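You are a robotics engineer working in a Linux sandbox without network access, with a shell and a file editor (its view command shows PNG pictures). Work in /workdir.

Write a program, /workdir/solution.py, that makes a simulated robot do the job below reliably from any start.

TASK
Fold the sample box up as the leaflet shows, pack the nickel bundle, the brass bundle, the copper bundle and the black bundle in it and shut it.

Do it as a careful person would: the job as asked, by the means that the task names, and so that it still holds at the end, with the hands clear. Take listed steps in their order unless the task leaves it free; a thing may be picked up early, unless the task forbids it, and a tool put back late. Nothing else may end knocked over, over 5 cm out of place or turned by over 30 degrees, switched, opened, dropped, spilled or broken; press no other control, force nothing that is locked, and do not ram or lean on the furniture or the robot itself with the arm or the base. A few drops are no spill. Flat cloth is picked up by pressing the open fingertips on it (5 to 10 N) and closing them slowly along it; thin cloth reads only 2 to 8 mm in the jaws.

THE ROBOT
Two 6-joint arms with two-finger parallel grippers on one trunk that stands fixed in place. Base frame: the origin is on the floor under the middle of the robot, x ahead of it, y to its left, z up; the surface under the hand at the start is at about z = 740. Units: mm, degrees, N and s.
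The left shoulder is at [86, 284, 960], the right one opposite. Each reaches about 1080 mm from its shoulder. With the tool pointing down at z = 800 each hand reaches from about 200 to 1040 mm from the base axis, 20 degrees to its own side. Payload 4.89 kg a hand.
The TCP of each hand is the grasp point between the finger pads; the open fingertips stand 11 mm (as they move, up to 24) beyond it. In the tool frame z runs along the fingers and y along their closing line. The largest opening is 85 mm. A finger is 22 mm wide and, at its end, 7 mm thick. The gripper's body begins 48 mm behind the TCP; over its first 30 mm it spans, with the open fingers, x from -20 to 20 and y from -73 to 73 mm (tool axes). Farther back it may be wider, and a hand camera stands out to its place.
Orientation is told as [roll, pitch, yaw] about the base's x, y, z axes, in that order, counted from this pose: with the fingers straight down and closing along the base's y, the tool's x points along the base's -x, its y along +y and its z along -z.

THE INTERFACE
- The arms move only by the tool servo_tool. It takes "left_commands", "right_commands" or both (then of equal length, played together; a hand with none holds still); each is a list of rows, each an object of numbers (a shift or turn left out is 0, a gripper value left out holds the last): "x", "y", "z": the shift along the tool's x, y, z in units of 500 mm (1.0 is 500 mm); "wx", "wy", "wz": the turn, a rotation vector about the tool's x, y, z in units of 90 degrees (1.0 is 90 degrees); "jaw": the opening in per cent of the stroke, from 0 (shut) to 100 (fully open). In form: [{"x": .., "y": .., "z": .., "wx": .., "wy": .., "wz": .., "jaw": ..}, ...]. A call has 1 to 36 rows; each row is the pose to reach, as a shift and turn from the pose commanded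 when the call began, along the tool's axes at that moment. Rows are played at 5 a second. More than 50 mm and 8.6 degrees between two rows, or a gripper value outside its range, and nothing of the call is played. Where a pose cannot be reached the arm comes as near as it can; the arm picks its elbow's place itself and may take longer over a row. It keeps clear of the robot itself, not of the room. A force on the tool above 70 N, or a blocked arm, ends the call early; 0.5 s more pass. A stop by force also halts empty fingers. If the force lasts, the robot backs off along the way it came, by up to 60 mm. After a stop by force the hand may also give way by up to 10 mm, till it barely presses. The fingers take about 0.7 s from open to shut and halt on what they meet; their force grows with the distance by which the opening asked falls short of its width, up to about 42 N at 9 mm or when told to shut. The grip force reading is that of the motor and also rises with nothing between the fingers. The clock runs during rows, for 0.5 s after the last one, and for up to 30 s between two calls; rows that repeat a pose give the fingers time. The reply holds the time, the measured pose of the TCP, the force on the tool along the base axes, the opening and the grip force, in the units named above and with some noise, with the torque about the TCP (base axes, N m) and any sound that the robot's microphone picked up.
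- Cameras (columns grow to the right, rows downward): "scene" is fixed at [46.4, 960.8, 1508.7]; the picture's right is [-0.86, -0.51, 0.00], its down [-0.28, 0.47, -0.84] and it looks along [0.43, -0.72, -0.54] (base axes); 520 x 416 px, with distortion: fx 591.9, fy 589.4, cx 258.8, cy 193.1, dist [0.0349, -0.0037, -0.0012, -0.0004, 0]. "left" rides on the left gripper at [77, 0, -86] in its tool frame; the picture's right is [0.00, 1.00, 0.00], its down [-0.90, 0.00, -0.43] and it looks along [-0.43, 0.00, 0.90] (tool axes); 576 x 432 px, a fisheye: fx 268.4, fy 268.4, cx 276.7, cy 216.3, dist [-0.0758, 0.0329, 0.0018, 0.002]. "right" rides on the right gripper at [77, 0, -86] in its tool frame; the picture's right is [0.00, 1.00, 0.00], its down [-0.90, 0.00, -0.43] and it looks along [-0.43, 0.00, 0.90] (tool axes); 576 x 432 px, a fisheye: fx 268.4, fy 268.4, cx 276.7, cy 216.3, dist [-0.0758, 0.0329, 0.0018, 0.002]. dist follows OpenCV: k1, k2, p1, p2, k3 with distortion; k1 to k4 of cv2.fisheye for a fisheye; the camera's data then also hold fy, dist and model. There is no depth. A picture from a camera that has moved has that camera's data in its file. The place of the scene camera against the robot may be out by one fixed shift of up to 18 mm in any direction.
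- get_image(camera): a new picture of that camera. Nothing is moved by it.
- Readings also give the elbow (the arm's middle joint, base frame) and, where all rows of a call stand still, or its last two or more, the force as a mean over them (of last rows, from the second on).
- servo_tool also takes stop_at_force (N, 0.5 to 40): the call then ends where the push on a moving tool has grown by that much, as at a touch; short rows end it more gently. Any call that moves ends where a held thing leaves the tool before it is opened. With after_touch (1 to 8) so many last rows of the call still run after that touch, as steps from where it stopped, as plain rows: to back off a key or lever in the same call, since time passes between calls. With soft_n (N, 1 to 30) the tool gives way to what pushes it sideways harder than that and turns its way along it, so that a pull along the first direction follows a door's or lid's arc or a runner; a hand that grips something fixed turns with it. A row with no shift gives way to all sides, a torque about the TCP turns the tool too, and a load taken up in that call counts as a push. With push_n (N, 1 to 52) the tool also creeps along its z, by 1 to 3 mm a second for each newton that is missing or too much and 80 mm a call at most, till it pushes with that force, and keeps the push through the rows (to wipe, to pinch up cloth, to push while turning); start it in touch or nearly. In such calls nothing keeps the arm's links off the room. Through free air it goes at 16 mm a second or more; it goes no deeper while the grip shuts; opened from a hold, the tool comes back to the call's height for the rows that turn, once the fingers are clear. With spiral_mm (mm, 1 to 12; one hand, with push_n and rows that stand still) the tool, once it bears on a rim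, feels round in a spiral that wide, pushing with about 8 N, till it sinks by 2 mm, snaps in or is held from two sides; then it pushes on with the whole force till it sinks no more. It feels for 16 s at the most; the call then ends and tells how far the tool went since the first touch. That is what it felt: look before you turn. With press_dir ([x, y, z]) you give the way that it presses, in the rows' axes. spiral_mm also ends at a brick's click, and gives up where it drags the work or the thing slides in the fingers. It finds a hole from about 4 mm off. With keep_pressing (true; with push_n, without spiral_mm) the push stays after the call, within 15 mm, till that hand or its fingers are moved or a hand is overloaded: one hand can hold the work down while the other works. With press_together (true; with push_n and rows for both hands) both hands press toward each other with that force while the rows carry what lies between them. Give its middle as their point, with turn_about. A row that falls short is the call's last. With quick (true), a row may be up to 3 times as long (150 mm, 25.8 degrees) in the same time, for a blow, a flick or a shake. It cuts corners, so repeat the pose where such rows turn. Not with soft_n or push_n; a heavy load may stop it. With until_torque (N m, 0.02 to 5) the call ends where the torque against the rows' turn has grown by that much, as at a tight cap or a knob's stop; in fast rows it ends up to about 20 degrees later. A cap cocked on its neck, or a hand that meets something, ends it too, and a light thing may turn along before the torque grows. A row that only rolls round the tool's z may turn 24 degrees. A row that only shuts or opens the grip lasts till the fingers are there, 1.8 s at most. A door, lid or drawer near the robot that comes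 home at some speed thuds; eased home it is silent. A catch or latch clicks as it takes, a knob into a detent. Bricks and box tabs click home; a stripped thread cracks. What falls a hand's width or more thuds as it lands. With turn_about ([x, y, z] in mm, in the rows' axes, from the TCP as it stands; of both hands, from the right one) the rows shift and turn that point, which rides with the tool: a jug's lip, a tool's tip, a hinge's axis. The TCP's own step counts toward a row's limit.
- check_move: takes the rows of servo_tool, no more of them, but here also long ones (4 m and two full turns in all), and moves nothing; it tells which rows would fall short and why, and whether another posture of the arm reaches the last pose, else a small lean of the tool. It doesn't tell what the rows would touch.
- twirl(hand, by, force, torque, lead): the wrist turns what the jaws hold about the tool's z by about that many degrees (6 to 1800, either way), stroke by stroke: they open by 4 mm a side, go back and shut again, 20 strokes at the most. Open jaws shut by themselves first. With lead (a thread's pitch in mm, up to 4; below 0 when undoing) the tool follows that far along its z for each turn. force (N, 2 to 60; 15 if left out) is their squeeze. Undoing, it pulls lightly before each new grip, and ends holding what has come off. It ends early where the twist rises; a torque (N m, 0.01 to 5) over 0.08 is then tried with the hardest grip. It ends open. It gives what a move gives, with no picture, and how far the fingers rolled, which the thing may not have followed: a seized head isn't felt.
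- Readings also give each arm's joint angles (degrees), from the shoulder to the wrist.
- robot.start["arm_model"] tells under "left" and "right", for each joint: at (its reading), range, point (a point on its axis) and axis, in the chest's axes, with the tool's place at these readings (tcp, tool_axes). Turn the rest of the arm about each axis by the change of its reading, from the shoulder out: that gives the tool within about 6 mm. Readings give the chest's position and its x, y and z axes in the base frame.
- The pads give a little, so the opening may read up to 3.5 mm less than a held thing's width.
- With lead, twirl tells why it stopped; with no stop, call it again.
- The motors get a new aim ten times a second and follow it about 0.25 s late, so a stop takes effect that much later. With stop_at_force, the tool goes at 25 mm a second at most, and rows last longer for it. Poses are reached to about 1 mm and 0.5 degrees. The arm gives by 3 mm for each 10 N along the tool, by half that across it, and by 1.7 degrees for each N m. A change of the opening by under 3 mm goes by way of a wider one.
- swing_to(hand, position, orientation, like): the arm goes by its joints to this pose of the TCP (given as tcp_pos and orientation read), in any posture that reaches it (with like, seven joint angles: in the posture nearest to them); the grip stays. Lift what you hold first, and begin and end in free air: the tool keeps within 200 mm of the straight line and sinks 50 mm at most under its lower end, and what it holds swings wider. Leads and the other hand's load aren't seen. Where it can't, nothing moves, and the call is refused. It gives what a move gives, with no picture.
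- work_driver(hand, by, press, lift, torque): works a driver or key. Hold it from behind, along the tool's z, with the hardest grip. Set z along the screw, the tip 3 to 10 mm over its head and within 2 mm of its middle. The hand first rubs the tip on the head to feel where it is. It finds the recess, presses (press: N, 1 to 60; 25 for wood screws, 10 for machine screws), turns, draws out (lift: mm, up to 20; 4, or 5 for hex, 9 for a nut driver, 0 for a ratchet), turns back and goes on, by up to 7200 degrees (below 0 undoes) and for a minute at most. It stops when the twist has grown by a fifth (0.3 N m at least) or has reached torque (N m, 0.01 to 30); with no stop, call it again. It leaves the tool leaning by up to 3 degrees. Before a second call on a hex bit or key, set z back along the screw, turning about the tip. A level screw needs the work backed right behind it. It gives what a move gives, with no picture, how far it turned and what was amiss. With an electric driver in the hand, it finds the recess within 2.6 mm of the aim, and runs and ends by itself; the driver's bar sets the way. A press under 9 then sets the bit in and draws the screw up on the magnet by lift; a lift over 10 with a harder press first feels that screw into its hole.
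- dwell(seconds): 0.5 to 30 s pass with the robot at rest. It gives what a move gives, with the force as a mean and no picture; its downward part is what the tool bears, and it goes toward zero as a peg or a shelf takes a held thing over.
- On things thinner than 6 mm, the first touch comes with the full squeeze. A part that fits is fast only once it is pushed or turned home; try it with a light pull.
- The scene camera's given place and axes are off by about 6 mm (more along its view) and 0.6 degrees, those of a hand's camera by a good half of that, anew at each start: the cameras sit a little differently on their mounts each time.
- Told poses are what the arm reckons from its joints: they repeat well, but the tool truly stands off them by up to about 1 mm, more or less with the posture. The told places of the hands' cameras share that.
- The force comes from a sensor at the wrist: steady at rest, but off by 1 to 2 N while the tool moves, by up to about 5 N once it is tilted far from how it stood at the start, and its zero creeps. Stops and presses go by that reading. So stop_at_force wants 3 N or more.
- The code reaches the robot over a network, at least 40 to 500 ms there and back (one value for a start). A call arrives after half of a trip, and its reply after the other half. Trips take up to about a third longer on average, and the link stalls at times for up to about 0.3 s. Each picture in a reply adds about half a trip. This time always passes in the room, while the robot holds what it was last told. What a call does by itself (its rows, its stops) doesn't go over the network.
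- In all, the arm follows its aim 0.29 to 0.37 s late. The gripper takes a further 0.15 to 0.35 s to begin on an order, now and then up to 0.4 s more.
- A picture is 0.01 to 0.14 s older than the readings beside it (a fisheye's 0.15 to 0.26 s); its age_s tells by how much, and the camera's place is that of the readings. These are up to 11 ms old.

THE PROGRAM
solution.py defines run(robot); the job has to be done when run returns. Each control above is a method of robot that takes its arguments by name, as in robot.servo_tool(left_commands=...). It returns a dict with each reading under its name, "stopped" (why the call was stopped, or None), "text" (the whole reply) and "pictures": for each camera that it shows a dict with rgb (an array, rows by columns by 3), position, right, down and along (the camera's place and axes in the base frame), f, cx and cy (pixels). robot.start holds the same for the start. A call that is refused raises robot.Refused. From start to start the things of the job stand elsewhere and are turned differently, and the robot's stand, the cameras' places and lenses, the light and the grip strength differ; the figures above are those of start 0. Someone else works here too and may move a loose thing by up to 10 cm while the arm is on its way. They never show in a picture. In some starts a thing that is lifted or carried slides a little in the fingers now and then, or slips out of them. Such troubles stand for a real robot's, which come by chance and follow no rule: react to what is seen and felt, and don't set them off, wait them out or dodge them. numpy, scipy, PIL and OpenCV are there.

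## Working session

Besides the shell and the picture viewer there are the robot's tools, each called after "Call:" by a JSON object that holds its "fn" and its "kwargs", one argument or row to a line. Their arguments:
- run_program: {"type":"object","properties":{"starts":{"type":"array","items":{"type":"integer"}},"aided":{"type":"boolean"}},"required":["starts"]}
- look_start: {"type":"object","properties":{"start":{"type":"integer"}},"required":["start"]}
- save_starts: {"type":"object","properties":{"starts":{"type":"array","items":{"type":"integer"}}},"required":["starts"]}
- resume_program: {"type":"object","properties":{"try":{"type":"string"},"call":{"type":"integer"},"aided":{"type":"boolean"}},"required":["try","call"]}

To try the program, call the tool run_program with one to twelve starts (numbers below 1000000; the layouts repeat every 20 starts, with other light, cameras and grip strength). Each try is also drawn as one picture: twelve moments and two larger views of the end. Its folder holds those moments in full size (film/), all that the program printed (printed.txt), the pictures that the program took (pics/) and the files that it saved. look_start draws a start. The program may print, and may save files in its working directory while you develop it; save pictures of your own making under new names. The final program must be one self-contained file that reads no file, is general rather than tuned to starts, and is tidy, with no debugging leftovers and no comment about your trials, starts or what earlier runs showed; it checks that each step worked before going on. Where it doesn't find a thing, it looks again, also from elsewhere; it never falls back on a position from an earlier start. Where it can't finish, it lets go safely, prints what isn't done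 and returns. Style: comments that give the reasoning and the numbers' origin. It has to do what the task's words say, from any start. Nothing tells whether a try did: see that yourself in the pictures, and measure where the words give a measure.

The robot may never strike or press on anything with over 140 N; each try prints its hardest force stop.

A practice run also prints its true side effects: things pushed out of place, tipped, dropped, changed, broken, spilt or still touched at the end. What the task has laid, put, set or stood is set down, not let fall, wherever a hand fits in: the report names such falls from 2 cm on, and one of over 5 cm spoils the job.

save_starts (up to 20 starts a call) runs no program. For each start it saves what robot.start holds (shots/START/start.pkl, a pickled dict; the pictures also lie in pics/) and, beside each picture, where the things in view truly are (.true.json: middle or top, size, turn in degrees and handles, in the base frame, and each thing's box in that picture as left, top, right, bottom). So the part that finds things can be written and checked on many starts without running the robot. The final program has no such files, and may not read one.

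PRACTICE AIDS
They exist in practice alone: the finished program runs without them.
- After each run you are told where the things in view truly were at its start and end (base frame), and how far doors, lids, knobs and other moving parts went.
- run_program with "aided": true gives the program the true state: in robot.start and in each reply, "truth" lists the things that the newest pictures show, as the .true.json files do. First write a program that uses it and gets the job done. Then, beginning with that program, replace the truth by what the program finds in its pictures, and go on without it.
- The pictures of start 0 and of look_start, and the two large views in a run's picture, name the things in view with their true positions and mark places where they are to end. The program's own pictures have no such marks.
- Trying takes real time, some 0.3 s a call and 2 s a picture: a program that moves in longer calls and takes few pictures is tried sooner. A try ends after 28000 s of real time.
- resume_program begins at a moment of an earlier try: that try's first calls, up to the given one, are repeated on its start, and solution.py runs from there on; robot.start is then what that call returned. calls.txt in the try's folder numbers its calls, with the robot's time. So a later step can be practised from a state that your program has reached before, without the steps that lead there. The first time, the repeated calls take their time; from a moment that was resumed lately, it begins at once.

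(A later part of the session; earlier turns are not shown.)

Call:
{"fn": "run_program", "kwargs": {
  "starts": [14,1,17,3,6,5,10,18],
  "aided": true
}}

```text
start 14: the program ran to its end; ended at 907 s after 359 calls; force stops 0; side effects: none; picture: runs/033_start14/film.png
truly, at the start (base frame, mm): sample box middle [409.0, 65.0, 741.0], turned -180.0 degrees; nickel bundle middle [597.0, 134.0, 749.0], turned 169.0 degrees; sample box inside top [409.0, 64.0, 743.0], turned -180.0 degrees; brass bundle middle [594.0, -41.0, 749.0], turned 129.0 degrees; copper bundle middle [669.0, -220.0, 749.0], turned 159.0 degrees; black bundle middle [597.0, -122.0, 749.0], turned 66.0 degrees; sample box left front ear middle [507.0, 158.0, 741.0], turned to -0.0 degrees (shut 90.0, open 0.0); box leaflet middle [825.0, -53.0, 873.0], turned -85.0 degrees; green tray middle [710.0, -510.0, 755.0], turned -90.0 degrees; sample box inner wall middle [409.0, 205.0, 741.0], turned to 0.0 degrees (shut 90.0, open 0.0); sample box left lid wing middle [497.0, -114.0, 741.0], turned to 0.0 degrees (shut 90.0, open 0.0); sample box left side middle [507.0, 65.0, 741.0], turned to 0.0 degrees (shut 90.0, open 0.0); sample box wall top middle [409.0, 181.0, 741.0], turned to -0.0 degrees (shut 90.0, open 0.0); sample box front wall middle [409.0, 156.0, 741.0], turned to -0.0 degrees (shut 90.0, open 0.0); sample box lid flap middle [409.0, -192.0, 741.0], turned to 0.0 degrees (shut 90.0, open 0.0); sample box left back ear middle [507.0, -25.0, 741.0], turned to 0.0 degrees (shut 90.0, open 0.0)
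truly, at the end (base frame, mm): sample box middle [416.0, 77.0, 741.0], turned 177.0 degrees; sample box inside top [416.0, 75.0, 743.0], turned 177.0 degrees; box leaflet middle [825.0, -53.0, 873.0], turned -85.0 degrees; sample box left side middle [493.0, 74.0, 763.0], turned to 89.6 degrees (shut 90.0, open 0.0); yellow cloth middle [432.0, -592.0, 756.0], its own corners [[448.0, -432.0, 741.0], [426.0, -516.0, 741.0], [335.0, -706.0, 741.0], [510.0, -598.0, 741.0]], 36% lying open; sample box lid middle [416.0, 70.0, 782.0], turned to 95.0 degrees (shut 90.0, open 0.0); sample box wall top middle [419.0, 143.0, 785.0], turned to 79.0 degrees (shut 90.0, open 0.0); sample box inner wall middle [419.0, 140.0, 764.0], turned to 101.4 degrees (shut 90.0, open 0.0); sample box lid flap middle [419.0, 135.0, 762.0], turned to 82.8 degrees (shut 90.0, open 0.0); sample box front wall middle [419.0, 146.0, 763.0], turned to 89.6 degrees (shut 90.0, open 0.0); sample box back wall middle [413.0, 7.0, 763.0], turned to 87.3 degrees (shut 90.0, open 0.0); sample box right front ear middle [370.0, 145.0, 763.0], turned to 89.6 degrees (shut 90.0, open 0.0); sample box right lid wing middle [346.0, 75.0, 766.0], turned to 95.1 degrees (shut 90.0, open 0.0); sample box right side middle [340.0, 80.0, 763.0], turned to 89.6 degrees (shut 90.0, open 0.0); green tray middle [710.0, -510.0, 755.0], turned -90.0 degrees
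truly, parts that move: sample box left front ear turns from 90 (shut) to 0 (open) degrees: -0 at the start, -0.4 to 152 on the way, 89.6 at the end; sample box inner wall turns from 90 (shut) to 0 (open) degrees: 0 at the start, 0 to 146.1 on the way, 101.4 at the end; sample box left lid wing turns from 90 (shut) to 0 (open) degrees: 0 at the start, 0 to 163.3 on the way, 94.4 at the end; sample box left side turns from 90 (shut) to 0 (open) degrees: 0 at the start, 0 to 134.3 on the way, 89.6 at the end; sample box wall top turns from 90 (shut) to 0 (open) degrees: -0 at the start, -0 to 83.7 on the way, 79 at the end; sample box front wall turns from 90 (shut) to 0 (open) degrees: -0 at the start, -0.1 to 90.7 on the way, 89.6 at the end; sample box lid flap turns from 90 (shut) to 0 (open) degrees: 0 at the start, 0 to 103.3 on the way, 82.8 at the end; sample box left back ear turns from 90 (shut) to 0 (open) degrees: 0 at the start, -0.4 to 155.1 on the way, 89.6 at the end

start 1: the program ran to its end; ended at 904 s after 376 calls; force stops 0; side effects: none; picture: runs/033_start1/film.png
truly, at the start (base frame, mm): sample box middle [464.0, -105.0, 741.0], turned -21.0 degrees; nickel bundle middle [689.0, 156.0, 749.0], turned 87.0 degrees; sample box inside top [464.0, -103.0, 743.0], turned -21.0 degrees; brass bundle middle [673.0, 67.0, 749.0], turned 37.0 degrees; copper bundle middle [654.0, -177.0, 749.0], turned 77.0 degrees; black bundle middle [631.0, -284.0, 749.0], turned -102.0 degrees; sample box lid flap middle [555.0, 136.0, 741.0], turned to 0.0 degrees (shut 90.0, open 0.0); green tray middle [760.0, -510.0, 755.0], turned -90.0 degrees; sample box lid middle [526.0, 60.0, 741.0], turned to 0.0 degrees (shut 90.0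, open 0.0); sample box left lid wing middle [445.0, 94.0, 741.0], turned to 0.0 degrees (shut 90.0, open 0.0); sample box right lid wing middle [609.0, 32.0, 741.0], turned to 0.0 degrees (shut 90.0, open 0.0); yellow cloth middle [482.0, -592.0, 756.0], its own corners [[498.0, -432.0, 741.0], [476.0, -516.0, 741.0], [385.0, -706.0, 741.0], [560.0, -598.0, 741.0]], 36% lying open; sample box back wall middle [496.0, -20.0, 741.0], turned to -0.0 degrees (shut 90.0, open 0.0); sample box left back ear middle [404.0, 14.0, 741.0], turned to 0.0 degrees (shut 90.0, open 0.0); sample box right back ear middle [587.0, -55.0, 741.0], turned to 0.0 degrees (shut 90.0, open 0.0); sample box right front ear middle [523.0, -226.0, 741.0], turned to -0.0 degrees (shut 90.0, open 0.0)
truly, at the end (base frame, mm): sample box middle [472.0, -109.0, 741.0], turned -7.0 degrees; sample box inside top [472.0, -107.0, 743.0], turned -7.0 degrees; box leaflet middle [853.0, -73.0, 873.0], turned -88.0 degrees; sample box right side middle [548.0, -119.0, 763.0], turned to 89.6 degrees (shut 90.0, open 0.0); sample box right lid wing middle [543.0, -113.0, 766.0], turned to 95.3 degrees (shut 90.0, open 0.0); sample box lid middle [473.0, -102.0, 782.0], turned to 94.9 degrees (shut 90.0, open 0.0); sample box wall top middle [464.0, -174.0, 785.0], turned to 83.1 degrees (shut 90.0, open 0.0); sample box inner wall middle [464.0, -171.0, 764.0], turned to 97.4 degrees (shut 90.0, open 0.0); sample box lid flap middle [465.0, -167.0, 762.0], turned to 82.9 degrees (shut 90.0, open 0.0); sample box front wall middle [463.0, -178.0, 763.0], turned to 89.5 degrees (shut 90.0, open 0.0); sample box back wall middle [481.0, -40.0, 763.0], turned to 87.5 degrees (shut 90.0, open 0.0); sample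 box left lid wing middle [403.0, -95.0, 766.0], turned to 96.0 degrees (shut 90.0, open 0.0); sample box left side middle [396.0, -99.0, 763.0], turned to 89.6 degrees (shut 90.0, open 0.0); green tray middle [760.0, -510.0, 755.0], turned -90.0 degrees
truly, parts that move: sample box lid flap turns from 90 (shut) to 0 (open) degrees: 0 at the start, 0 to 106.7 on the way, 82.9 at the end; sample box lid turns from 90 (shut) to 0 (open) degrees: 0 at the start, -1.5 to 94.9 on the way, 94.9 at the end; sample box left lid wing turns from 90 (shut) to 0 (open) degrees: 0 at the start, 0 to 163.9 on the way, 96 at the end; sample box right lid wing turns from 90 (shut) to 0 (open) degrees: 0 at the start, 0 to 162.8 on the way, 95.3 at the end; sample box back wall turns from 90 (shut) to 0 (open) degrees: -0 at the start, -1 to 90.6 on the way, 87.5 at the end; sample box left back ear turns from 90 (shut) to 0 (open) degrees: 0 at the start, -0.8 to 155.6 on the way, 89.4 at the end; sample box right back ear turns from 90 (shut) to 0 (open) degrees: 0 at the start, -1.4 to 149.9 on the way, 89.4 at the end; sample box right front ear turns from 90 (shut) to 0 (open) degrees: -0 at the start, -1.4 to 152.4 on the way, 89.6 at the end

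start 17: the program ran to its end; ended at 879 s after 376 calls; force stops 0; side effects: none; picture: runs/033_start17/film.png
truly, at the start (base frame, mm): sample box middle [323.0, -87.0, 741.0], turned -174.0 degrees; nickel bundle middle [605.0, -73.0, 749.0], turned 166.0 degrees; sample box inside top [324.0, -89.0, 743.0], turned -174.0 degrees; brass bundle middle [496.0, 109.0, 749.0], turned 78.0 degrees; copper bundle middle [621.0, 100.0, 749.0], turned -34.0 degrees; black bundle middle [580.0, -174.0, 749.0], turned 116.0 degrees; green tray middle [660.0, -510.0, 755.0], turned -90.0 degrees; box leaflet middle [778.0, -93.0, 873.0], turned -90.0 degrees; sample box left lid wing middle [430.0, -256.0, 741.0], turned to 0.0 degrees (shut 90.0, open 0.0); sample box left front ear middle [411.0, 15.0, 741.0], turned to -0.0 degrees (shut 90.0, open 0.0); sample box lid flap middle [351.0, -343.0, 741.0], turned to 0.0 degrees (shut 90.0, open 0.0); sample box left back ear middle [430.0, -167.0, 741.0], turned to 0.0 degrees (shut 90.0, open 0.0); sample box lid middle [342.0, -263.0, 741.0], turned to 0.0 degrees (shut 90.0, open 0.0); yellow cloth middle [382.0, -592.0, 756.0], its own corners [[398.0, -432.0, 741.0], [376.0, -516.0, 741.0], [285.0, -706.0, 741.0], [460.0, -598.0, 741.0]], 36% lying open
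truly, at the end (base frame, mm): sample box middle [325.0, -32.0, 741.0], turned -144.0 degrees; sample box inside top [326.0, -33.0, 743.0], turned -144.0 degrees; sample box left side middle [387.0, 13.0, 763.0], turned to 89.7 degrees (shut 90.0, open 0.0); sample box left lid wing middle [386.0, 5.0, 765.0], turned to 94.4 degrees (shut 90.0, open 0.0); yellow cloth middle [382.0, -592.0, 756.0], its own corners [[398.0, -432.0, 741.0], [376.0, -516.0, 741.0], [285.0, -706.0, 741.0], [460.0, -598.0, 741.0]], 36% lying open; sample box left front ear middle [327.0, 51.0, 763.0], turned to 89.6 degrees (shut 90.0, open 0.0); sample box left back ear middle [406.0, -55.0, 763.0], turned to 89.3 degrees (shut 90.0, open 0.0); sample box wall top middle [287.0, 22.0, 785.0], turned to 74.2 degrees (shut 90.0, open 0.0); sample box lid middle [329.0, -37.0, 781.0], turned to 95.7 degrees (shut 90.0, open 0.0); sample box inner wall middle [289.0, 19.0, 765.0], turned to 105.6 degrees (shut 90.0, open 0.0); sample box front wall middle [285.0, 25.0, 763.0], turned to 89.7 degrees (shut 90.0, open 0.0); sample box lid flap middle [291.0, 16.0, 761.0], turned to 82.4 degrees (shut 90.0, open 0.0); sample box back wall middle [366.0, -89.0, 763.0], turned to 87.3 degrees (shut 90.0, open 0.0); box leaflet middle [778.0, -93.0, 873.0], turned -90.0 degrees; sample box right back ear middle [321.0, -116.0, 763.0], turned to 89.3 degrees (shut 90.0, open 0.0); sample box right lid wing middle [271.0, -77.0, 765.0], turned to 95.6 degrees (shut 90.0, open 0.0)
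truly, parts that move: sample box left lid wing turns from 90 (shut) to 0 (open) degrees: 0 at the start, 0 to 161.9 on the way, 94.4 at the end; sample box left front ear turns from 90 (shut) to 0 (open) degrees: -0 at the start, -0.5 to 153 on the way, 89.6 at the end; sample box lid flap turns from 90 (shut) to 0 (open) degrees: 0 at the start, 0 to 110.9 on the way, 82.4 at the end; sample box left back ear turns from 90 (shut) to 0 (open) degrees: 0 at the start, -0.4 to 153.3 on the way, 89.3 at the end; sample box lid turns from 90 (shut) to 0 (open) degrees: 0 at the start, -3.3 to 95.8 on the way, 95.7 at the end; sample box left side turns from 90 (shut) to 0 (open) degrees: 0 at the start, 0 to 134.4 on the way, 89.7 at the end; sample box back wall turns from 90 (shut) to 0 (open) degrees: 0 at the start, -0.7 to 90.6 on the way, 87.3 at the end; sample box right lid wing turns from 90 (shut) to 0 (open) degrees: 0 at the start, 0 to 163.9 on the way, 95.6 at the end

start 3: the program ran to its end; ended at 431 s after 181 calls; force stops 0; side effects: none; picture: runs/033_start3/film.png
truly, at the start (base frame, mm): sample box middle [343.0, 58.0, 741.0], turned 8.0 degrees; nickel bundle middle [507.0, 214.0, 749.0], turned -140.0 degrees; sample box inside top [343.0, 60.0, 743.0], turned 8.0 degrees; brass bundle middle [538.0, -18.0, 749.0], turned 57.0 degrees; copper bundle middle [554.0, -268.0, 749.0], turned -124.0 degrees; black bundle middle [496.0, -168.0, 749.0], turned -22.0 degrees; box leaflet middle [747.0, 39.0, 873.0], turned -97.0 degrees; sample box right front ear middle [453.0, -20.0, 741.0], turned to -0.0 degrees (shut 90.0, open 0.0); sample box inner wall middle [363.0, -81.0, 741.0], turned to 0.0 degrees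 (shut 90.0, open 0.0); sample box wall top middle [360.0, -57.0, 741.0], turned to 0.0 degrees (shut 90.0, open 0.0); sample box right lid wing middle [404.0, 248.0, 741.0], turned to 0.0 degrees (shut 90.0, open 0.0); sample box front wall middle [356.0, -32.0, 741.0], turned to -0.0 degrees (shut 90.0, open 0.0); sample box right back ear middle [427.0, 161.0, 741.0], turned to 0.0 degrees (shut 90.0, open 0.0); sample box right side middle [440.0, 72.0, 741.0], turned to -0.0 degrees (shut 90.0, open 0.0)
truly, at the end (base frame, mm): sample box middle [346.0, 58.0, 741.0], turned 7.0 degrees; nickel bundle middle [507.0, 214.0, 749.0], turned -140.0 degrees; sample box inside top [346.0, 60.0, 743.0], turned 7.0 degrees; brass bundle middle [538.0, -18.0, 749.0], turned 57.0 degrees; copper bundle middle [554.0, -268.0, 749.0], turned -124.0 degrees; black bundle middle [496.0, -168.0, 749.0], turned -22.0 degrees; sample box inner wall middle [357.0, -22.0, 794.0], turned to 84.9 degrees (shut 90.0, open 0.0); sample box wall top middle [358.0, -38.0, 779.0], turned to 6.1 degrees (shut 90.0, open 0.0); sample box right back ear middle [394.0, 132.0, 768.0], turned to 87.0 degrees (shut 90.0, open 0.0); sample box left back ear middle [281.0, 117.0, 767.0], turned to 87.8 degrees (shut 90.0, open 0.0); sample box right front ear middle [409.0, -2.0, 768.0], turned to 86.1 degrees (shut 90.0, open 0.0); sample box right side middle [427.0, 69.0, 763.0], turned to 77.5 degrees (shut 90.0, open 0.0); sample box front wall middle [357.0, -23.0, 759.0], turned to 52.8 degrees (shut 90.0, open 0.0); sample box left side middle [266.0, 48.0, 763.0], turned to 78.6 degrees (shut 90.0, open 0.0); sample box left front ear middle [301.0, -14.0, 768.0], turned to 89.0 degrees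 (shut 90.0, open 0.0); sample box back wall middle [334.0, 148.0, 741.0], turned to -0.0 degrees (shut 90.0, open 0.0)
truly, parts that move: sample box right front ear turns from 90 (shut) to 0 (open) degrees: -0 at the start, -0.1 to 151 on the way, 86.1 at the end; sample box inner wall turns from 90 (shut) to 0 (open) degrees: 0 at the start, 0 to 146.4 on the way, 84.9 at the end; sample box wall top turns from 90 (shut) to 0 (open) degrees: 0 at the start, 0 to 18.9 on the way, 6.1 at the end; sample box right lid wing turns from 90 (shut) to 0 (open) degrees: 0 at the start, 0 to 0 on the way, -0 at the end; sample box front wall turns from 90 (shut) to 0 (open) degrees: -0 at the start, -0.1 to 92.3 on the way, 52.8 at the end; sample box right back ear turns from 90 (shut) to 0 (open) degrees: 0 at the start, -0.1 to 152.4 on the way, 87 at the end; sample box right side turns from 90 (shut) to 0 (open) degrees: -0 at the start, -0 to 134.1 on the way, 77.5 at the end; sample box lid turns from 90 (shut) to 0 (open) degrees: 0 at the start, -0.2 to 0 on the way, -0 at the end

start 6: the program ran to its end; ended at 985 s after 397 calls; force stops 0; side effects: none; picture: runs/033_start6/film.png
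truly, at the start (base frame, mm): sample box middle [383.0, -55.0, 741.0], turned 179.0 degrees; nickel bundle middle [600.0, 191.0, 749.0], turned 63.0 degrees; sample box inside top [383.0, -56.0, 743.0], turned 179.0 degrees; brass bundle middle [575.0, 21.0, 749.0], turned 100.0 degrees; copper bundle middle [580.0, -63.0, 749.0], turned 95.0 degrees; black bundle middle [545.0, -246.0, 749.0], turned -124.0 degrees; sample box left front ear middle [483.0, 37.0, 741.0], turned to -0.0 degrees (shut 90.0, open 0.0); sample box inner wall middle [385.0, 85.0, 741.0], turned to 0.0 degrees (shut 90.0, open 0.0); sample box wall top middle [385.0, 61.0, 741.0], turned to -0.0 degrees (shut 90.0, open 0.0); sample box front wall middle [385.0, 36.0, 741.0], turned to -0.0 degrees (shut 90.0, open 0.0); sample box left side middle [481.0, -56.0, 741.0], turned to 0.0 degrees (shut 90.0, open 0.0); sample box left lid wing middle [469.0, -235.0, 741.0], turned to 0.0 degrees (shut 90.0, open 0.0); box leaflet middle [768.0, -41.0, 873.0], turned -87.0 degrees; sample box left back ear middle [480.0, -146.0, 741.0], turned to 0.0 degrees (shut 90.0, open 0.0); sample box lid middle [381.0, -231.0, 741.0], turned to -0.0 degrees (shut 90.0, open 0.0); sample box right front ear middle [287.0, 39.0, 741.0], turned to -0.0 degrees (shut 90.0, open 0.0)
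truly, at the end (base frame, mm): sample box middle [374.0, 14.0, 741.0], turned -180.0 degrees; sample box inside top [374.0, 12.0, 743.0], turned -180.0 degrees; box leaflet middle [768.0, -41.0, 873.0], turned -87.0 degrees; sample box left side middle [451.0, 14.0, 763.0], turned to 89.7 degrees (shut 90.0, open 0.0); sample box left lid wing middle [444.0, 9.0, 765.0], turned to 96.4 degrees (shut 90.0, open 0.0); yellow cloth middle [382.0, -592.0, 756.0], its own corners [[397.0, -432.0, 741.0], [376.0, -516.0, 741.0], [285.0, -706.0, 741.0], [459.0, -598.0, 741.0]], 36% lying open; sample box left front ear middle [423.0, 80.0, 763.0], turned to 89.6 degrees (shut 90.0, open 0.0); sample box left back ear middle [427.0, -52.0, 763.0], turned to 89.5 degrees (shut 90.0, open 0.0); sample box lid middle [374.0, 7.0, 781.0], turned to 95.7 degrees (shut 90.0, open 0.0); sample box wall top middle [374.0, 80.0, 785.0], turned to 76.8 degrees (shut 90.0, open 0.0); sample box inner wall middle [374.0, 77.0, 765.0], turned to 103.6 degrees (shut 90.0, open 0.0); sample box front wall middle [374.0, 83.0, 763.0], turned to 89.6 degrees (shut 90.0, open 0.0); sample box back wall middle [374.0, -56.0, 763.0], turned to 87.3 degrees (shut 90.0, open 0.0); sample box right front ear middle [324.0, 79.0, 763.0], turned to 89.6 degrees (shut 90.0, open 0.0); sample box right lid wing middle [304.0, 8.0, 765.0], turned to 96.8 degrees (shut 90.0, open 0.0); sample box right side middle [298.0, 13.0, 763.0], turned to 89.7 degrees (shut 90.0, open 0.0)
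truly, parts that move: sample box left front ear turns from 90 (shut) to 0 (open) degrees: -0 at the start, -1.4 to 156.3 on the way, 89.6 at the end; sample box inner wall turns from 90 (shut) to 0 (open) degrees: 0 at the start, 0 to 151.4 on the way, 103.6 at the end; sample box wall top turns from 90 (shut) to 0 (open) degrees: -0 at the start, -0 to 81.9 on the way, 76.8 at the end; sample box front wall turns from 90 (shut) to 0 (open) degrees: -0 at the start, -0.2 to 90.7 on the way, 89.6 at the end; sample box left side turns from 90 (shut) to 0 (open) degrees: 0 at the start, 0 to 135 on the way, 89.7 at the end; sample box left lid wing turns from 90 (shut) to 0 (open) degrees: 0 at the start, 0 to 164.9 on the way, 96.4 at the end; sample box left back ear turns from 90 (shut) to 0 (open) degrees: 0 at the start, -1.4 to 150.4 on the way, 89.5 at the end; sample box lid turns from 90 (shut) to 0 (open) degrees: -0 at the start, -0.3 to 95.7 on the way, 95.7 at the end

start 5: the program ran to its end; ended at 880 s after 379 calls; force stops 0; side effects: none; picture: runs/033_start5/film.png
truly, at the start (base frame, mm): sample box middle [342.0, 21.0, 741.0], turned 159.0 degrees; nickel bundle middle [520.0, 228.0, 749.0], turned -73.0 degrees; sample box inside top [342.0, 19.0, 743.0], turned 159.0 degrees; brass bundle middle [549.0, 56.0, 749.0], turned 57.0 degrees; copper bundle middle [545.0, -91.0, 749.0], turned -178.0 degrees; black bundle middle [524.0, -238.0, 749.0], turned -126.0 degrees; green tray middle [660.0, -460.0, 755.0], turned -90.0 degrees; box leaflet middle [761.0, -27.0, 873.0], turned -74.0 degrees; sample box left front ear middle [467.0, 72.0, 741.0], turned to -0.0 degrees (shut 90.0, open 0.0); sample box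 inner wall middle [393.0, 152.0, 741.0], turned to 0.0 degrees (shut 90.0, open 0.0); sample box wall top middle [384.0, 129.0, 741.0], turned to -0.0 degrees (shut 90.0, open 0.0); sample box front wall middle [375.0, 106.0, 741.0], turned to -0.0 degrees (shut 90.0, open 0.0); sample box left side middle [434.0, -15.0, 741.0], turned to 0.0 degrees (shut 90.0, open 0.0); sample box left lid wing middle [359.0, -178.0, 741.0], turned to 0.0 degrees (shut 90.0, open 0.0); sample box left back ear middle [401.0, -99.0, 741.0], turned to 0.0 degrees (shut 90.0, open 0.0); sample box right front ear middle [285.0, 143.0, 741.0], turned to -0.0 degrees (shut 90.0, open 0.0)
truly, at the end (base frame, mm): sample box middle [349.0, 18.0, 741.0], turned -167.0 degrees; sample box inside top [350.0, 17.0, 743.0], turned -167.0 degrees; box leaflet middle [761.0, -27.0, 873.0], turned -74.0 degrees; yellow cloth middle [382.0, -542.0, 756.0], its own corners [[397.0, -382.0, 741.0], [376.0, -466.0, 741.0], [285.0, -656.0, 741.0], [459.0, -548.0, 741.0]], 36% lying open; sample box left side middle [424.0, 35.0, 763.0], turned to 89.7 degrees (shut 90.0, open 0.0); sample box left lid wing middle [419.0, 29.0, 765.0], turned to 96.4 degrees (shut 90.0, open 0.0); sample box left front ear middle [383.0, 94.0, 763.0], turned to 89.6 degrees (shut 90.0, open 0.0); sample box left back ear middle [415.0, -34.0, 763.0], turned to 89.4 degrees (shut 90.0, open 0.0); sample box lid middle [351.0, 11.0, 781.0], turned to 95.5 degrees (shut 90.0, open 0.0); sample box wall top middle [335.0, 82.0, 785.0], turned to 77.3 degrees (shut 90.0, open 0.0); sample box inner wall middle [335.0, 79.0, 765.0], turned to 102.6 degrees (shut 90.0, open 0.0); sample box front wall middle [334.0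, 86.0, 763.0], turned to 89.6 degrees (shut 90.0, open 0.0); sample box back wall middle [365.0, -50.0, 763.0], turned to 87.5 degrees (shut 90.0, open 0.0); sample box right lid wing middle [282.0, -2.0, 765.0], turned to 96.7 degrees (shut 90.0, open 0.0); sample box right side middle [275.0, 1.0, 763.0], turned to 89.7 degrees (shut 90.0, open 0.0); green tray middle [660.0, -460.0, 755.0], turned -90.0 degrees
truly, parts that move: sample box left front ear turns from 90 (shut) to 0 (open) degrees: -0 at the start, -2.5 to 158.3 on the way, 89.6 at the end; sample box inner wall turns from 90 (shut) to 0 (open) degrees: 0 at the start, 0 to 146.2 on the way, 102.6 at the end; sample box wall top turns from 90 (shut) to 0 (open) degrees: -0 at the start, -0 to 81.5 on the way, 77.3 at the end; sample box front wall turns from 90 (shut) to 0 (open) degrees: -0 at the start, -0.1 to 90.7 on the way, 89.6 at the end; sample box left side turns from 90 (shut) to 0 (open) degrees: 0 at the start, 0 to 135.6 on the way, 89.7 at the end; sample box left lid wing turns from 90 (shut) to 0 (open) degrees: 0 at the start, 0 to 164.7 on the way, 96.4 at the end; sample box left back ear turns from 90 (shut) to 0 (open) degrees: 0 at the start, -2.5 to 151.6 on the way, 89.4 at the end; sample box right front ear turns from 90 (shut) to 0 (open) degrees: -0 at the start, -0.8 to 155.2 on the way, 89.6 at the end

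start 10: the program ran to its end; ended at 424 s after 190 calls; force stops 0; side effects: none; picture: runs/033_start10/film.png
truly, at the start (base frame, mm): sample box middle [455.0, 182.0, 741.0], turned 172.0 degrees; nickel bundle middle [668.0, 4.0, 749.0], turned 179.0 degrees; sample box inside top [454.0, 181.0, 743.0], turned 172.0 degrees; brass bundle middle [632.0, 128.0, 749.0], turned -63.0 degrees; copper bundle middle [583.0, -46.0, 749.0], turned 29.0 degrees; black bundle middle [616.0, -153.0, 749.0], turned -43.0 degrees; sample box left front ear middle [565.0, 260.0, 741.0], turned to -0.0 degrees (shut 90.0, open 0.0); sample box inner wall middle [474.0, 321.0, 741.0], turned to 0.0 degrees (shut 90.0, open 0.0); sample box wall top middle [471.0, 297.0, 741.0], turned to 0.0 degrees (shut 90.0, open 0.0); sample box left side middle [552.0, 168.0, 741.0], turned to 0.0 degrees (shut 90.0, open 0.0); sample box front wall middle [467.0, 272.0, 741.0], turned to -0.0 degrees (shut 90.0, open 0.0); sample box left lid wing middle [517.0, -7.0, 741.0], turned to 0.0 degrees (shut 90.0, open 0.0); sample box left back ear middle [539.0, 79.0, 741.0], turned to 0.0 degrees (shut 90.0, open 0.0); sample box lid flap middle [419.0, -72.0, 741.0], turned to 0.0 degrees (shut 90.0, open 0.0); sample box right front ear middle [371.0, 288.0, 741.0], turned to -0.0 degrees (shut 90.0, open 0.0); sample box lid middle [430.0, 8.0, 741.0], turned to 0.0 degrees (shut 90.0, open 0.0)
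truly, at the end (base frame, mm): sample box middle [447.0, 184.0, 741.0], turned -180.0 degrees; nickel bundle middle [668.0, 4.0, 749.0], turned 179.0 degrees; sample box inside top [447.0, 182.0, 743.0], turned -180.0 degrees; brass bundle middle [632.0, 128.0, 749.0], turned -63.0 degrees; copper bundle middle [584.0, -46.0, 749.0], turned 29.0 degrees; black bundle middle [616.0, -153.0, 749.0], turned -43.0 degrees; sample box inner wall middle [446.0, 268.0, 794.0], turned to 85.5 degrees (shut 90.0, open 0.0); sample box wall top middle [446.0, 282.0, 778.0], turned to 5.4 degrees (shut 90.0, open 0.0); sample box left back ear middle [504.0, 118.0, 767.0], turned to 87.6 degrees (shut 90.0, open 0.0); sample box right back ear middle [390.0, 117.0, 767.0], turned to 87.4 degrees (shut 90.0, open 0.0); sample box left front ear middle [501.0, 252.0, 768.0], turned to 86.6 degrees (shut 90.0, open 0.0); sample box left side middle [528.0, 184.0, 763.0], turned to 78.4 degrees (shut 90.0, open 0.0); sample box front wall middle [446.0, 267.0, 758.0], turned to 50.2 degrees (shut 90.0, open 0.0); sample box right side middle [366.0, 183.0, 763.0], turned to 78.2 degrees (shut 90.0, open 0.0); sample box right front ear middle [392.0, 250.0, 768.0], turned to 88.3 degrees (shut 90.0, open 0.0); sample box back wall middle [448.0, 93.0, 742.0], turned to 0.2 degrees (shut 90.0, open 0.0)
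truly, parts that move: sample box left front ear turns from 90 (shut) to 0 (open) degrees: -0 at the start, -1 to 151.8 on the way, 86.6 at the end; sample box inner wall turns from 90 (shut) to 0 (open) degrees: 0 at the start, 0 to 147.5 on the way, 85.5 at the end; sample box wall top turns from 90 (shut) to 0 (open) degrees: 0 at the start, 0 to 17.9 on the way, 5.4 at the end; sample box left side turns from 90 (shut) to 0 (open) degrees: 0 at the start, 0 to 134.7 on the way, 78.4 at the end; sample box front wall turns from 90 (shut) to 0 (open) degrees: -0 at the start, -0.1 to 90.7 on the way, 50.2 at the end; sample box left lid wing turns from 90 (shut) to 0 (open) degrees: 0 at the start, 0 to 0 on the way, 0 at the end; sample box left back ear turns from 90 (shut) to 0 (open) degrees: 0 at the start, -1 to 153.3 on the way, 87.6 at the end; sample box lid flap turns from 90 (shut) to 0 (open) degrees: 0 at the start, 0 to 0 on the way, -0 at the end

start 18: the program ran to its end; ended at 22 s after 14 calls; force stops 0; side effects: none; picture: runs/033_start18/film.png
truly, at the start (base frame, mm): sample box middle [331.0, -7.0, 741.0], turned 174.0 degrees; nickel bundle middle [535.0, 246.0, 749.0], turned 132.0 degrees; sample box inside top [331.0, -9.0, 743.0], turned 174.0 degrees; brass bundle middle [555.0, 40.0, 749.0], turned -69.0 degrees; copper bundle middle [578.0, -176.0, 749.0], turned 23.0 degrees; black bundle middle [469.0, -243.0, 749.0], turned 158.0 degrees; green tray middle [660.0, -410.0, 755.0], turned -90.0 degrees; box leaflet middle [775.0, 13.0, 873.0], turned -81.0 degrees; sample box left front ear middle [438.0, 75.0, 741.0], turned to -0.0 degrees (shut 90.0, open 0.0); sample box inner wall middle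 [345.0, 132.0, 741.0], turned to 0.0 degrees (shut 90.0, open 0.0); sample box left side middle [429.0, -17.0, 741.0], turned to 0.0 degrees (shut 90.0, open 0.0); sample box wall top middle [343.0, 108.0, 741.0], turned to 0.0 degrees (shut 90.0, open 0.0); sample box front wall middle [340.0, 83.0, 741.0], turned to -0.0 degrees (shut 90.0, open 0.0); yellow cloth middle [382.0, -492.0, 756.0], its own corners [[398.0, -332.0, 741.0], [376.0, -416.0, 741.0], [285.0, -606.0, 741.0], [460.0, -498.0, 741.0]], 36% lying open; sample box left lid wing middle [401.0, -194.0, 741.0], turned to 0.0 degrees (shut 90.0, open 0.0)
truly, at the end (base frame, mm): sample box middle [331.0, -7.0, 741.0], turned 174.0 degrees; nickel bundle middle [535.0, 246.0, 749.0], turned 132.0 degrees; sample box inside top [331.0, -9.0, 743.0], turned 174.0 degrees; brass bundle middle [555.0, 40.0, 749.0], turned -69.0 degrees; copper bundle middle [578.0, -176.0, 749.0], turned 23.0 degrees; black bundle middle [469.0, -243.0, 749.0], turned 158.0 degrees; sample box left lid wing middle [401.0, -194.0, 741.0], turned to 0.0 degrees (shut 90.0, open 0.0); sample box left back ear middle [419.0, -107.0, 741.0], turned to 0.0 degrees (shut 90.0, open 0.0); sample box left front ear middle [438.0, 75.0, 741.0], turned to -0.0 degrees (shut 90.0, open 0.0); sample box inner wall middle [345.0, 132.0, 741.0], turned to 0.0 degrees (shut 90.0, open 0.0)
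truly, parts that move: sample box left front ear turns from 90 (shut) to 0 (open) degrees: -0 at the start, -0 to -0 on the way, -0 at the end; sample box inner wall turns from 90 (shut) to 0 (open) degrees: 0 at the start, 0 to 0 on the way, 0 at the end; sample box left side turns from 90 (shut) to 0 (open) degrees: 0 at the start, 0 to 0 on the way, 0 at the end; sample box wall top turns from 90 (shut) to 0 (open) degrees: 0 at the start, 0 to 0 on the way, 0 at the end; sample box front wall turns from 90 (shut) to 0 (open) degrees: -0 at the start, -0 to -0 on the way, -0 at the end; sample box left lid wing turns from 90 (shut) to 0 (open) degrees: 0 at the start, 0 to 0 on the way, 0 at the end; sample box left back ear turns from 90 (shut) to 0 (open) degrees: 0 at the start, 0 to 0 on the way, 0 at the end; sample box lid turns from 90 (shut) to 0 (open) degrees: 0 at the start, 0 to 0 on the way, 0 at the end
```

```bash
cd /workdir; sed -i 's/substr($0,1,200)/substr($0,1,330)/' S; ./S 033 | sed "s/array//g; s/'//g; s/  */ /g"; grep fit runs/033_start18/log.txt
```

```text
--- runs/033_start1
2: move [ 0. 0. 16.]
10: move [0. 0. 0.]
19: !! HITCH the lid does not stay shut
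19: !! HITCH the lid does not stay shut
19: !! HITCH the lid does not stay shut
19: !! HITCH the lid does not stay shut
19: !! FAILED shut the lid Unfinished(the lid does not stay shut) 
19: == end {FRW: 90, WT: 83, IW: 97, BW: 88, LID: 95, FLAP: 83, NS: 90, NFE: 90, NBE: 89, NW: 96, FS: 90, FFE: 90, FBE: 89, FW: 95} [(ni, ([-51.7, -2.9, 12. ])), (br, ([-21.3, -1.9, 12. ])), (co, ([46.3, -1.7, 12. ])), (bl, ([13.2, -0.3, 12. ]))]
--- runs/033_start10
2: move [-12. 0. 8.]
8: !! HITCH the box is not to be seen
8: move [0. 0. 0.]
8: !! HITCH the box is not to be seen
8: move [0. 0. 0.]
8: !! HITCH the box is not to be seen
8: move [0. 0. 0.]
8: !! HITCH the box is not to be seen
8: !! FAILED raise the front wall Unfinished(the box is not to be seen) 
8: == end {FRW: 50, WT: 5, IW: 86, BW: 0, LID: 0, FLAP: 0, NS: 78, NFE: 88, NBE: 87, NW: 0, FS: 78, FFE: 87, FBE: 88, FW: 0} [(ni, ([-216.2, 182.4, 9. ])), (br, ([-181. , 58.2, 9. ])), (co, ([-131.9, 231.8, 9. ])), (bl, ([-163.1, 339. , 9. ]))]
--- runs/033_start14
2: move [0. 0. 0.]
10: move [ 0. 0. -8.]
19: !! HITCH the lid does not stay shut
19: !! HITCH the lid does not stay shut
19: !! HITCH the lid does not stay shut
19: !! HITCH the lid does not stay shut
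19: !! FAILED shut the lid Unfinished(the lid does not stay shut) 
19: == end {FRW: 90, WT: 79, IW: 101, BW: 87, LID: 95, FLAP: 83, NS: 90, NFE: 90, NBE: 89, NW: 95, FS: 90, FFE: 90, FBE: 90, FW: 94} [(ni, ([-54.4, -0.1, 12. ])), (br, ([-23.2, -3.5, 12. ])), (co, ([47.8, -1.8, 12. ])), (bl, ([12.7, -0.6, 12. ]))]
--- runs/033_start17
2: move [24. 14. 0.]
10: move [-24. 42. 28.]
19: !! HITCH the lid does not stay shut
19: !! HITCH the lid does not stay shut
19: !! HITCH the lid does not stay shut
19: !! HITCH the lid does not stay shut
19: !! FAILED shut the lid Unfinished(the lid does not stay shut) 
19: == end {FRW: 90, WT: 74, IW: 106, BW: 87, LID: 96, FLAP: 82, NS: 90, NFE: 90, NBE: 89, NW: 96, FS: 90, FFE: 90, FBE: 89, FW: 94} [(ni, ([-56.2, -1.1, 12. ])), (br, ([-26.8, -1.4, 12. ])), (co, ([47.9, -2.3, 12. ])), (bl, ([10.4, -1.1, 12. ]))]
--- runs/033_start18
0: !! HITCH the blank is not to be seen
0: !! FAILED find the blank and the bundles AttributeError("NoneType object has no attribute place") Traceback (most recent call last):
0: == end {} []
--- runs/033_start3
2: move [0. 0. 0.]
8: !! HITCH the box is not to be seen
8: move [0. 0. 0.]
8: !! HITCH the box is not to be seen
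8: move [0. 0. 0.]
8: !! HITCH the box is not to be seen
8: move [0. 0. 0.]
8: !! HITCH the box is not to be seen
8: !! FAILED raise the front wall Unfinished(the box is not to be seen) 
8: == end {FRW: 53, WT: 6, IW: 85, BW: 0, LID: 0, FLAP: 0, NS: 79, NFE: 89, NBE: 88, NW: 0, FS: 78, FFE: 86, FBE: 87, FW: 0} [(ni, ([-178.2, 134.7, 9. ])), (br, ([-179.7, -99.4, 9. ])), (co, ([-163.9, -349.4, 9. ])), (bl, ([-119. , -242.9, 9. ]))]
--- runs/033_start5
2: move [0. 0. 4.]
10: move [ 0. 0. 28.]
19: !! HITCH the lid does not stay shut
19: !! HITCH the lid does not stay shut
19: !! HITCH the lid does not stay shut
19: !! HITCH the lid does not stay shut
19: !! FAILED shut the lid Unfinished(the lid does not stay shut) 
19: == end {FRW: 90, WT: 77, IW: 103, BW: 88, LID: 96, FLAP: 83, NS: 90, NFE: 90, NBE: 89, NW: 97, FS: 90, FFE: 90, FBE: 89, FW: 96} [(ni, ([-52.4, 0.2, 12. ])), (br, ([-21.3, -3.1, 12. ])), (co, ([48.6, -3.3, 12. ])), (bl, ([12.9, -2. , 12. ]))]
--- runs/033_start6
2: move [-12. 0. 0.]
7: !! HITCH something lies where the finger has to go down
7: move [0. 0. 0.]
10: move [ 0. 70. 0.]
19: !! HITCH the lid does not stay shut
19: !! HITCH the lid does not stay shut
19: !! HITCH the lid does not stay shut
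19: !! HITCH the lid does not stay shut
19: !! FAILED shut the lid Unfinished(the lid does not stay shut) 
19: == end {FRW: 90, WT: 77, IW: 104, BW: 87, LID: 96, FLAP: 82, NS: 90, NFE: 90, NBE: 89, NW: 97, FS: 90, FFE: 90, FBE: 90, FW: 96} [(ni, ([-49.5, -1.8, 12. ])), (br, ([-19.5, 2.1, 12. ])), (co, ([48.5, -1. , 12. ])), (bl, ([14.5, 0. , 12. ]))]
  fit 0.48 [328.2  -8.  264.3] err(2.7,1.3,0.3)
  fit 0.08 [ 469.7 -252.8  258. ] err(-186.6,211.7,-6.0)
  fit 0.42 [330.9  -8.9 264.3] err(-0.1,1.9,0.3)
  fit 0.07 [ 471.  -232.3  258.2] err(-183.3,191.7,-5.8)
  fit 0.46 [329.   -6.2 264.3] err(2.0,-0.6,0.3)
  fit 0.10 [ 704.1 -184.7  294.7] err(-264.7,317.4,30.7)
```

```bash
cd /workdir; wc -l src/*.py; cat src/a_model.py
```

```text
  113 src/a_model.py
  278 src/b_vision.py
  187 src/c_rig.py
   51 src/d_plan.py
  629 src/e_job.py
    9 src/x_reach.py
   96 src/z_dev.py
 1363 total
"""Fold the sample box, pack the four bundles in it and shut it.

Lengths are in mm, angles in degrees, forces in N. Most places are given in the box's own frame:
its origin is on the table under the middle of the base, Y runs toward the lid, X across toward the
robot, Z up. The "front" hand is the one at the front wall's end, the "rear" hand the one at the lid's.
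"""
import contextlib
import copy
import re

import cv2
import numpy as np
from scipy.optimize import least_squares, linear_sum_assignment
from scipy.spatial.transform import Rotation

UP = np.array([0.0, 0.0, 1.0])
TABLE = 740.0                       # height of the work surface
SIDE = {"left": 1, "right": -1}     # the sign of y on each arm's side


class Unfinished(Exception):
    """A step did not work, and trying it again did not help."""


def unit(v):
    v = np.asarray(v, float)
    return v / np.linalg.norm(v, axis=-1, keepdims=True)


def spoke(angle):
    return np.array([np.cos(np.radians(angle)), np.sin(np.radians(angle))])


def turn(axis, angle):
    return Rotation.from_rotvec(unit(axis) * np.radians(angle)).as_matrix()


def wrap(angle):
    return (angle + 180) % 360 - 180


# ---------------------------------------------------------------------------------------------------
# The box: fourteen stiff panels joined by creases, measured on pictures of the flat blank
# ---------------------------------------------------------------------------------------------------
CARD = 3.0  # thickness; the creases turn about lines half-way up


def both_halves(half):
    return half + [(-x, y) for x, y in half[::-1]]


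# name: (the panel that it hangs on, a point of the crease, the way out from the crease, outline)
PANELS = {
    "base": (None, (0, 0), (0, 1), both_halves([(76.5, -69), (76.5, 69)])),
    "front wall": ("base", (0, -69), (0, -1), both_halves([(77.5, -69), (77.5, -112)])),
    "wall top": ("front wall", (0, -112), (0, -1), both_halves([(73, -112), (73, -119)])),
    "inner wall": ("wall top", (0, -119), (0, -1),
                   both_halves([(73.5, -119), (71, -160), (58, -160), (58, -163), (26, -163), (26, -160)])),
    "back wall": ("base", (0, 69), (0, 1), both_halves([(77, 69), (77, 112)])),
    "lid": ("back wall", (0, 112), (0, 1), both_halves([(72, 112), (72, 240)])),
    "flap": ("lid", (0, 240), (0, 1), both_halves([(67.5, 240), (55.5, 276)])),
}
FLANKS = {"near": 1, "far": -1}
for flank, sign in FLANKS.items():
    for part, parent, (hinge_x, hinge_y), (out_x, out_y), outline in (
            ("side", "base", (76.5, 0), (1, 0), [(76.5, -66), (120, -66), (120, 66), (76.5, 66)]),
            ("front ear", flank + " side", (0, -66), (0, -1),
             [(79.5, -66), (79.5, -121), (107.5, -121), (118, -100), (118, -66)]),
            ("back ear", flank + " side", (0, 66), (0, 1),
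             [(79.5, 66), (79.5, 117), (108, 117), (118, 97), (118, 66)]),
            ("wing", "lid", (72, 0), (1, 0), [(72, 120), (93.5, 129.5), (107.5, 160), (107.5, 222), (72, 234)])):
        PANELS[f"{flank} {part}"] = (parent, (sign * hinge_x, hinge_y), (sign * out_x, out_y),
                                     [(sign * x, y) for x, y in outline])


class Box:
    """Where the box lies (x, y and the heading of its Y) and how far each crease is bent."""

    def __init__(self, place):
        self.place = np.array(place, float)
        self.handed = -1 if spoke(self.place[2])[1] > 0 else 1  # mirrors X so that it points at the robot
        self.bend = dict.fromkeys(PANELS, 0.0)

    def changed(self, place=None, bend=()):
        other = copy.copy(self)
        other.place = np.array(self.place if place is None else place, float)
        other.bend = {**self.bend, **dict(bend)}
        return other

    def axes(self):
        c, s = spoke(self.place[2])
        return np.array([[self.handed * s, -self.handed * c, 0], [c, s, 0], UP])

    def vector(self, v):
        return np.asarray(v, float) @ self.axes()

    def point(self, p):
        return self.vector(p) + [self.place[0], self.place[1], TABLE]

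    def local(self, p):
        return (np.asarray(p, float) - self.point((0, 0, 0))) @ self.axes().T

    def panels(self):
        """Each panel's corners half-way through the card, and its normal, in the box's frame."""
        moves, placed = {None: (np.eye(3), np.zeros(3))}, {}
        for name, (parent, hinge, out, outline) in PANELS.items():
            own, hinge = turn(np.cross((*out, 0), UP), self.bend[name]), np.array([*hinge, CARD / 2])
            rotation, shift = moves[parent]
            moves[name] = rotation, shift = rotation @ own, rotation @ (hinge - own @ hinge) + shift
            placed[name] = np.c_[outline, np.full(len(outline), CARD / 2)] @ rotation.T + shift, rotation[:, 2]
        return placed
```

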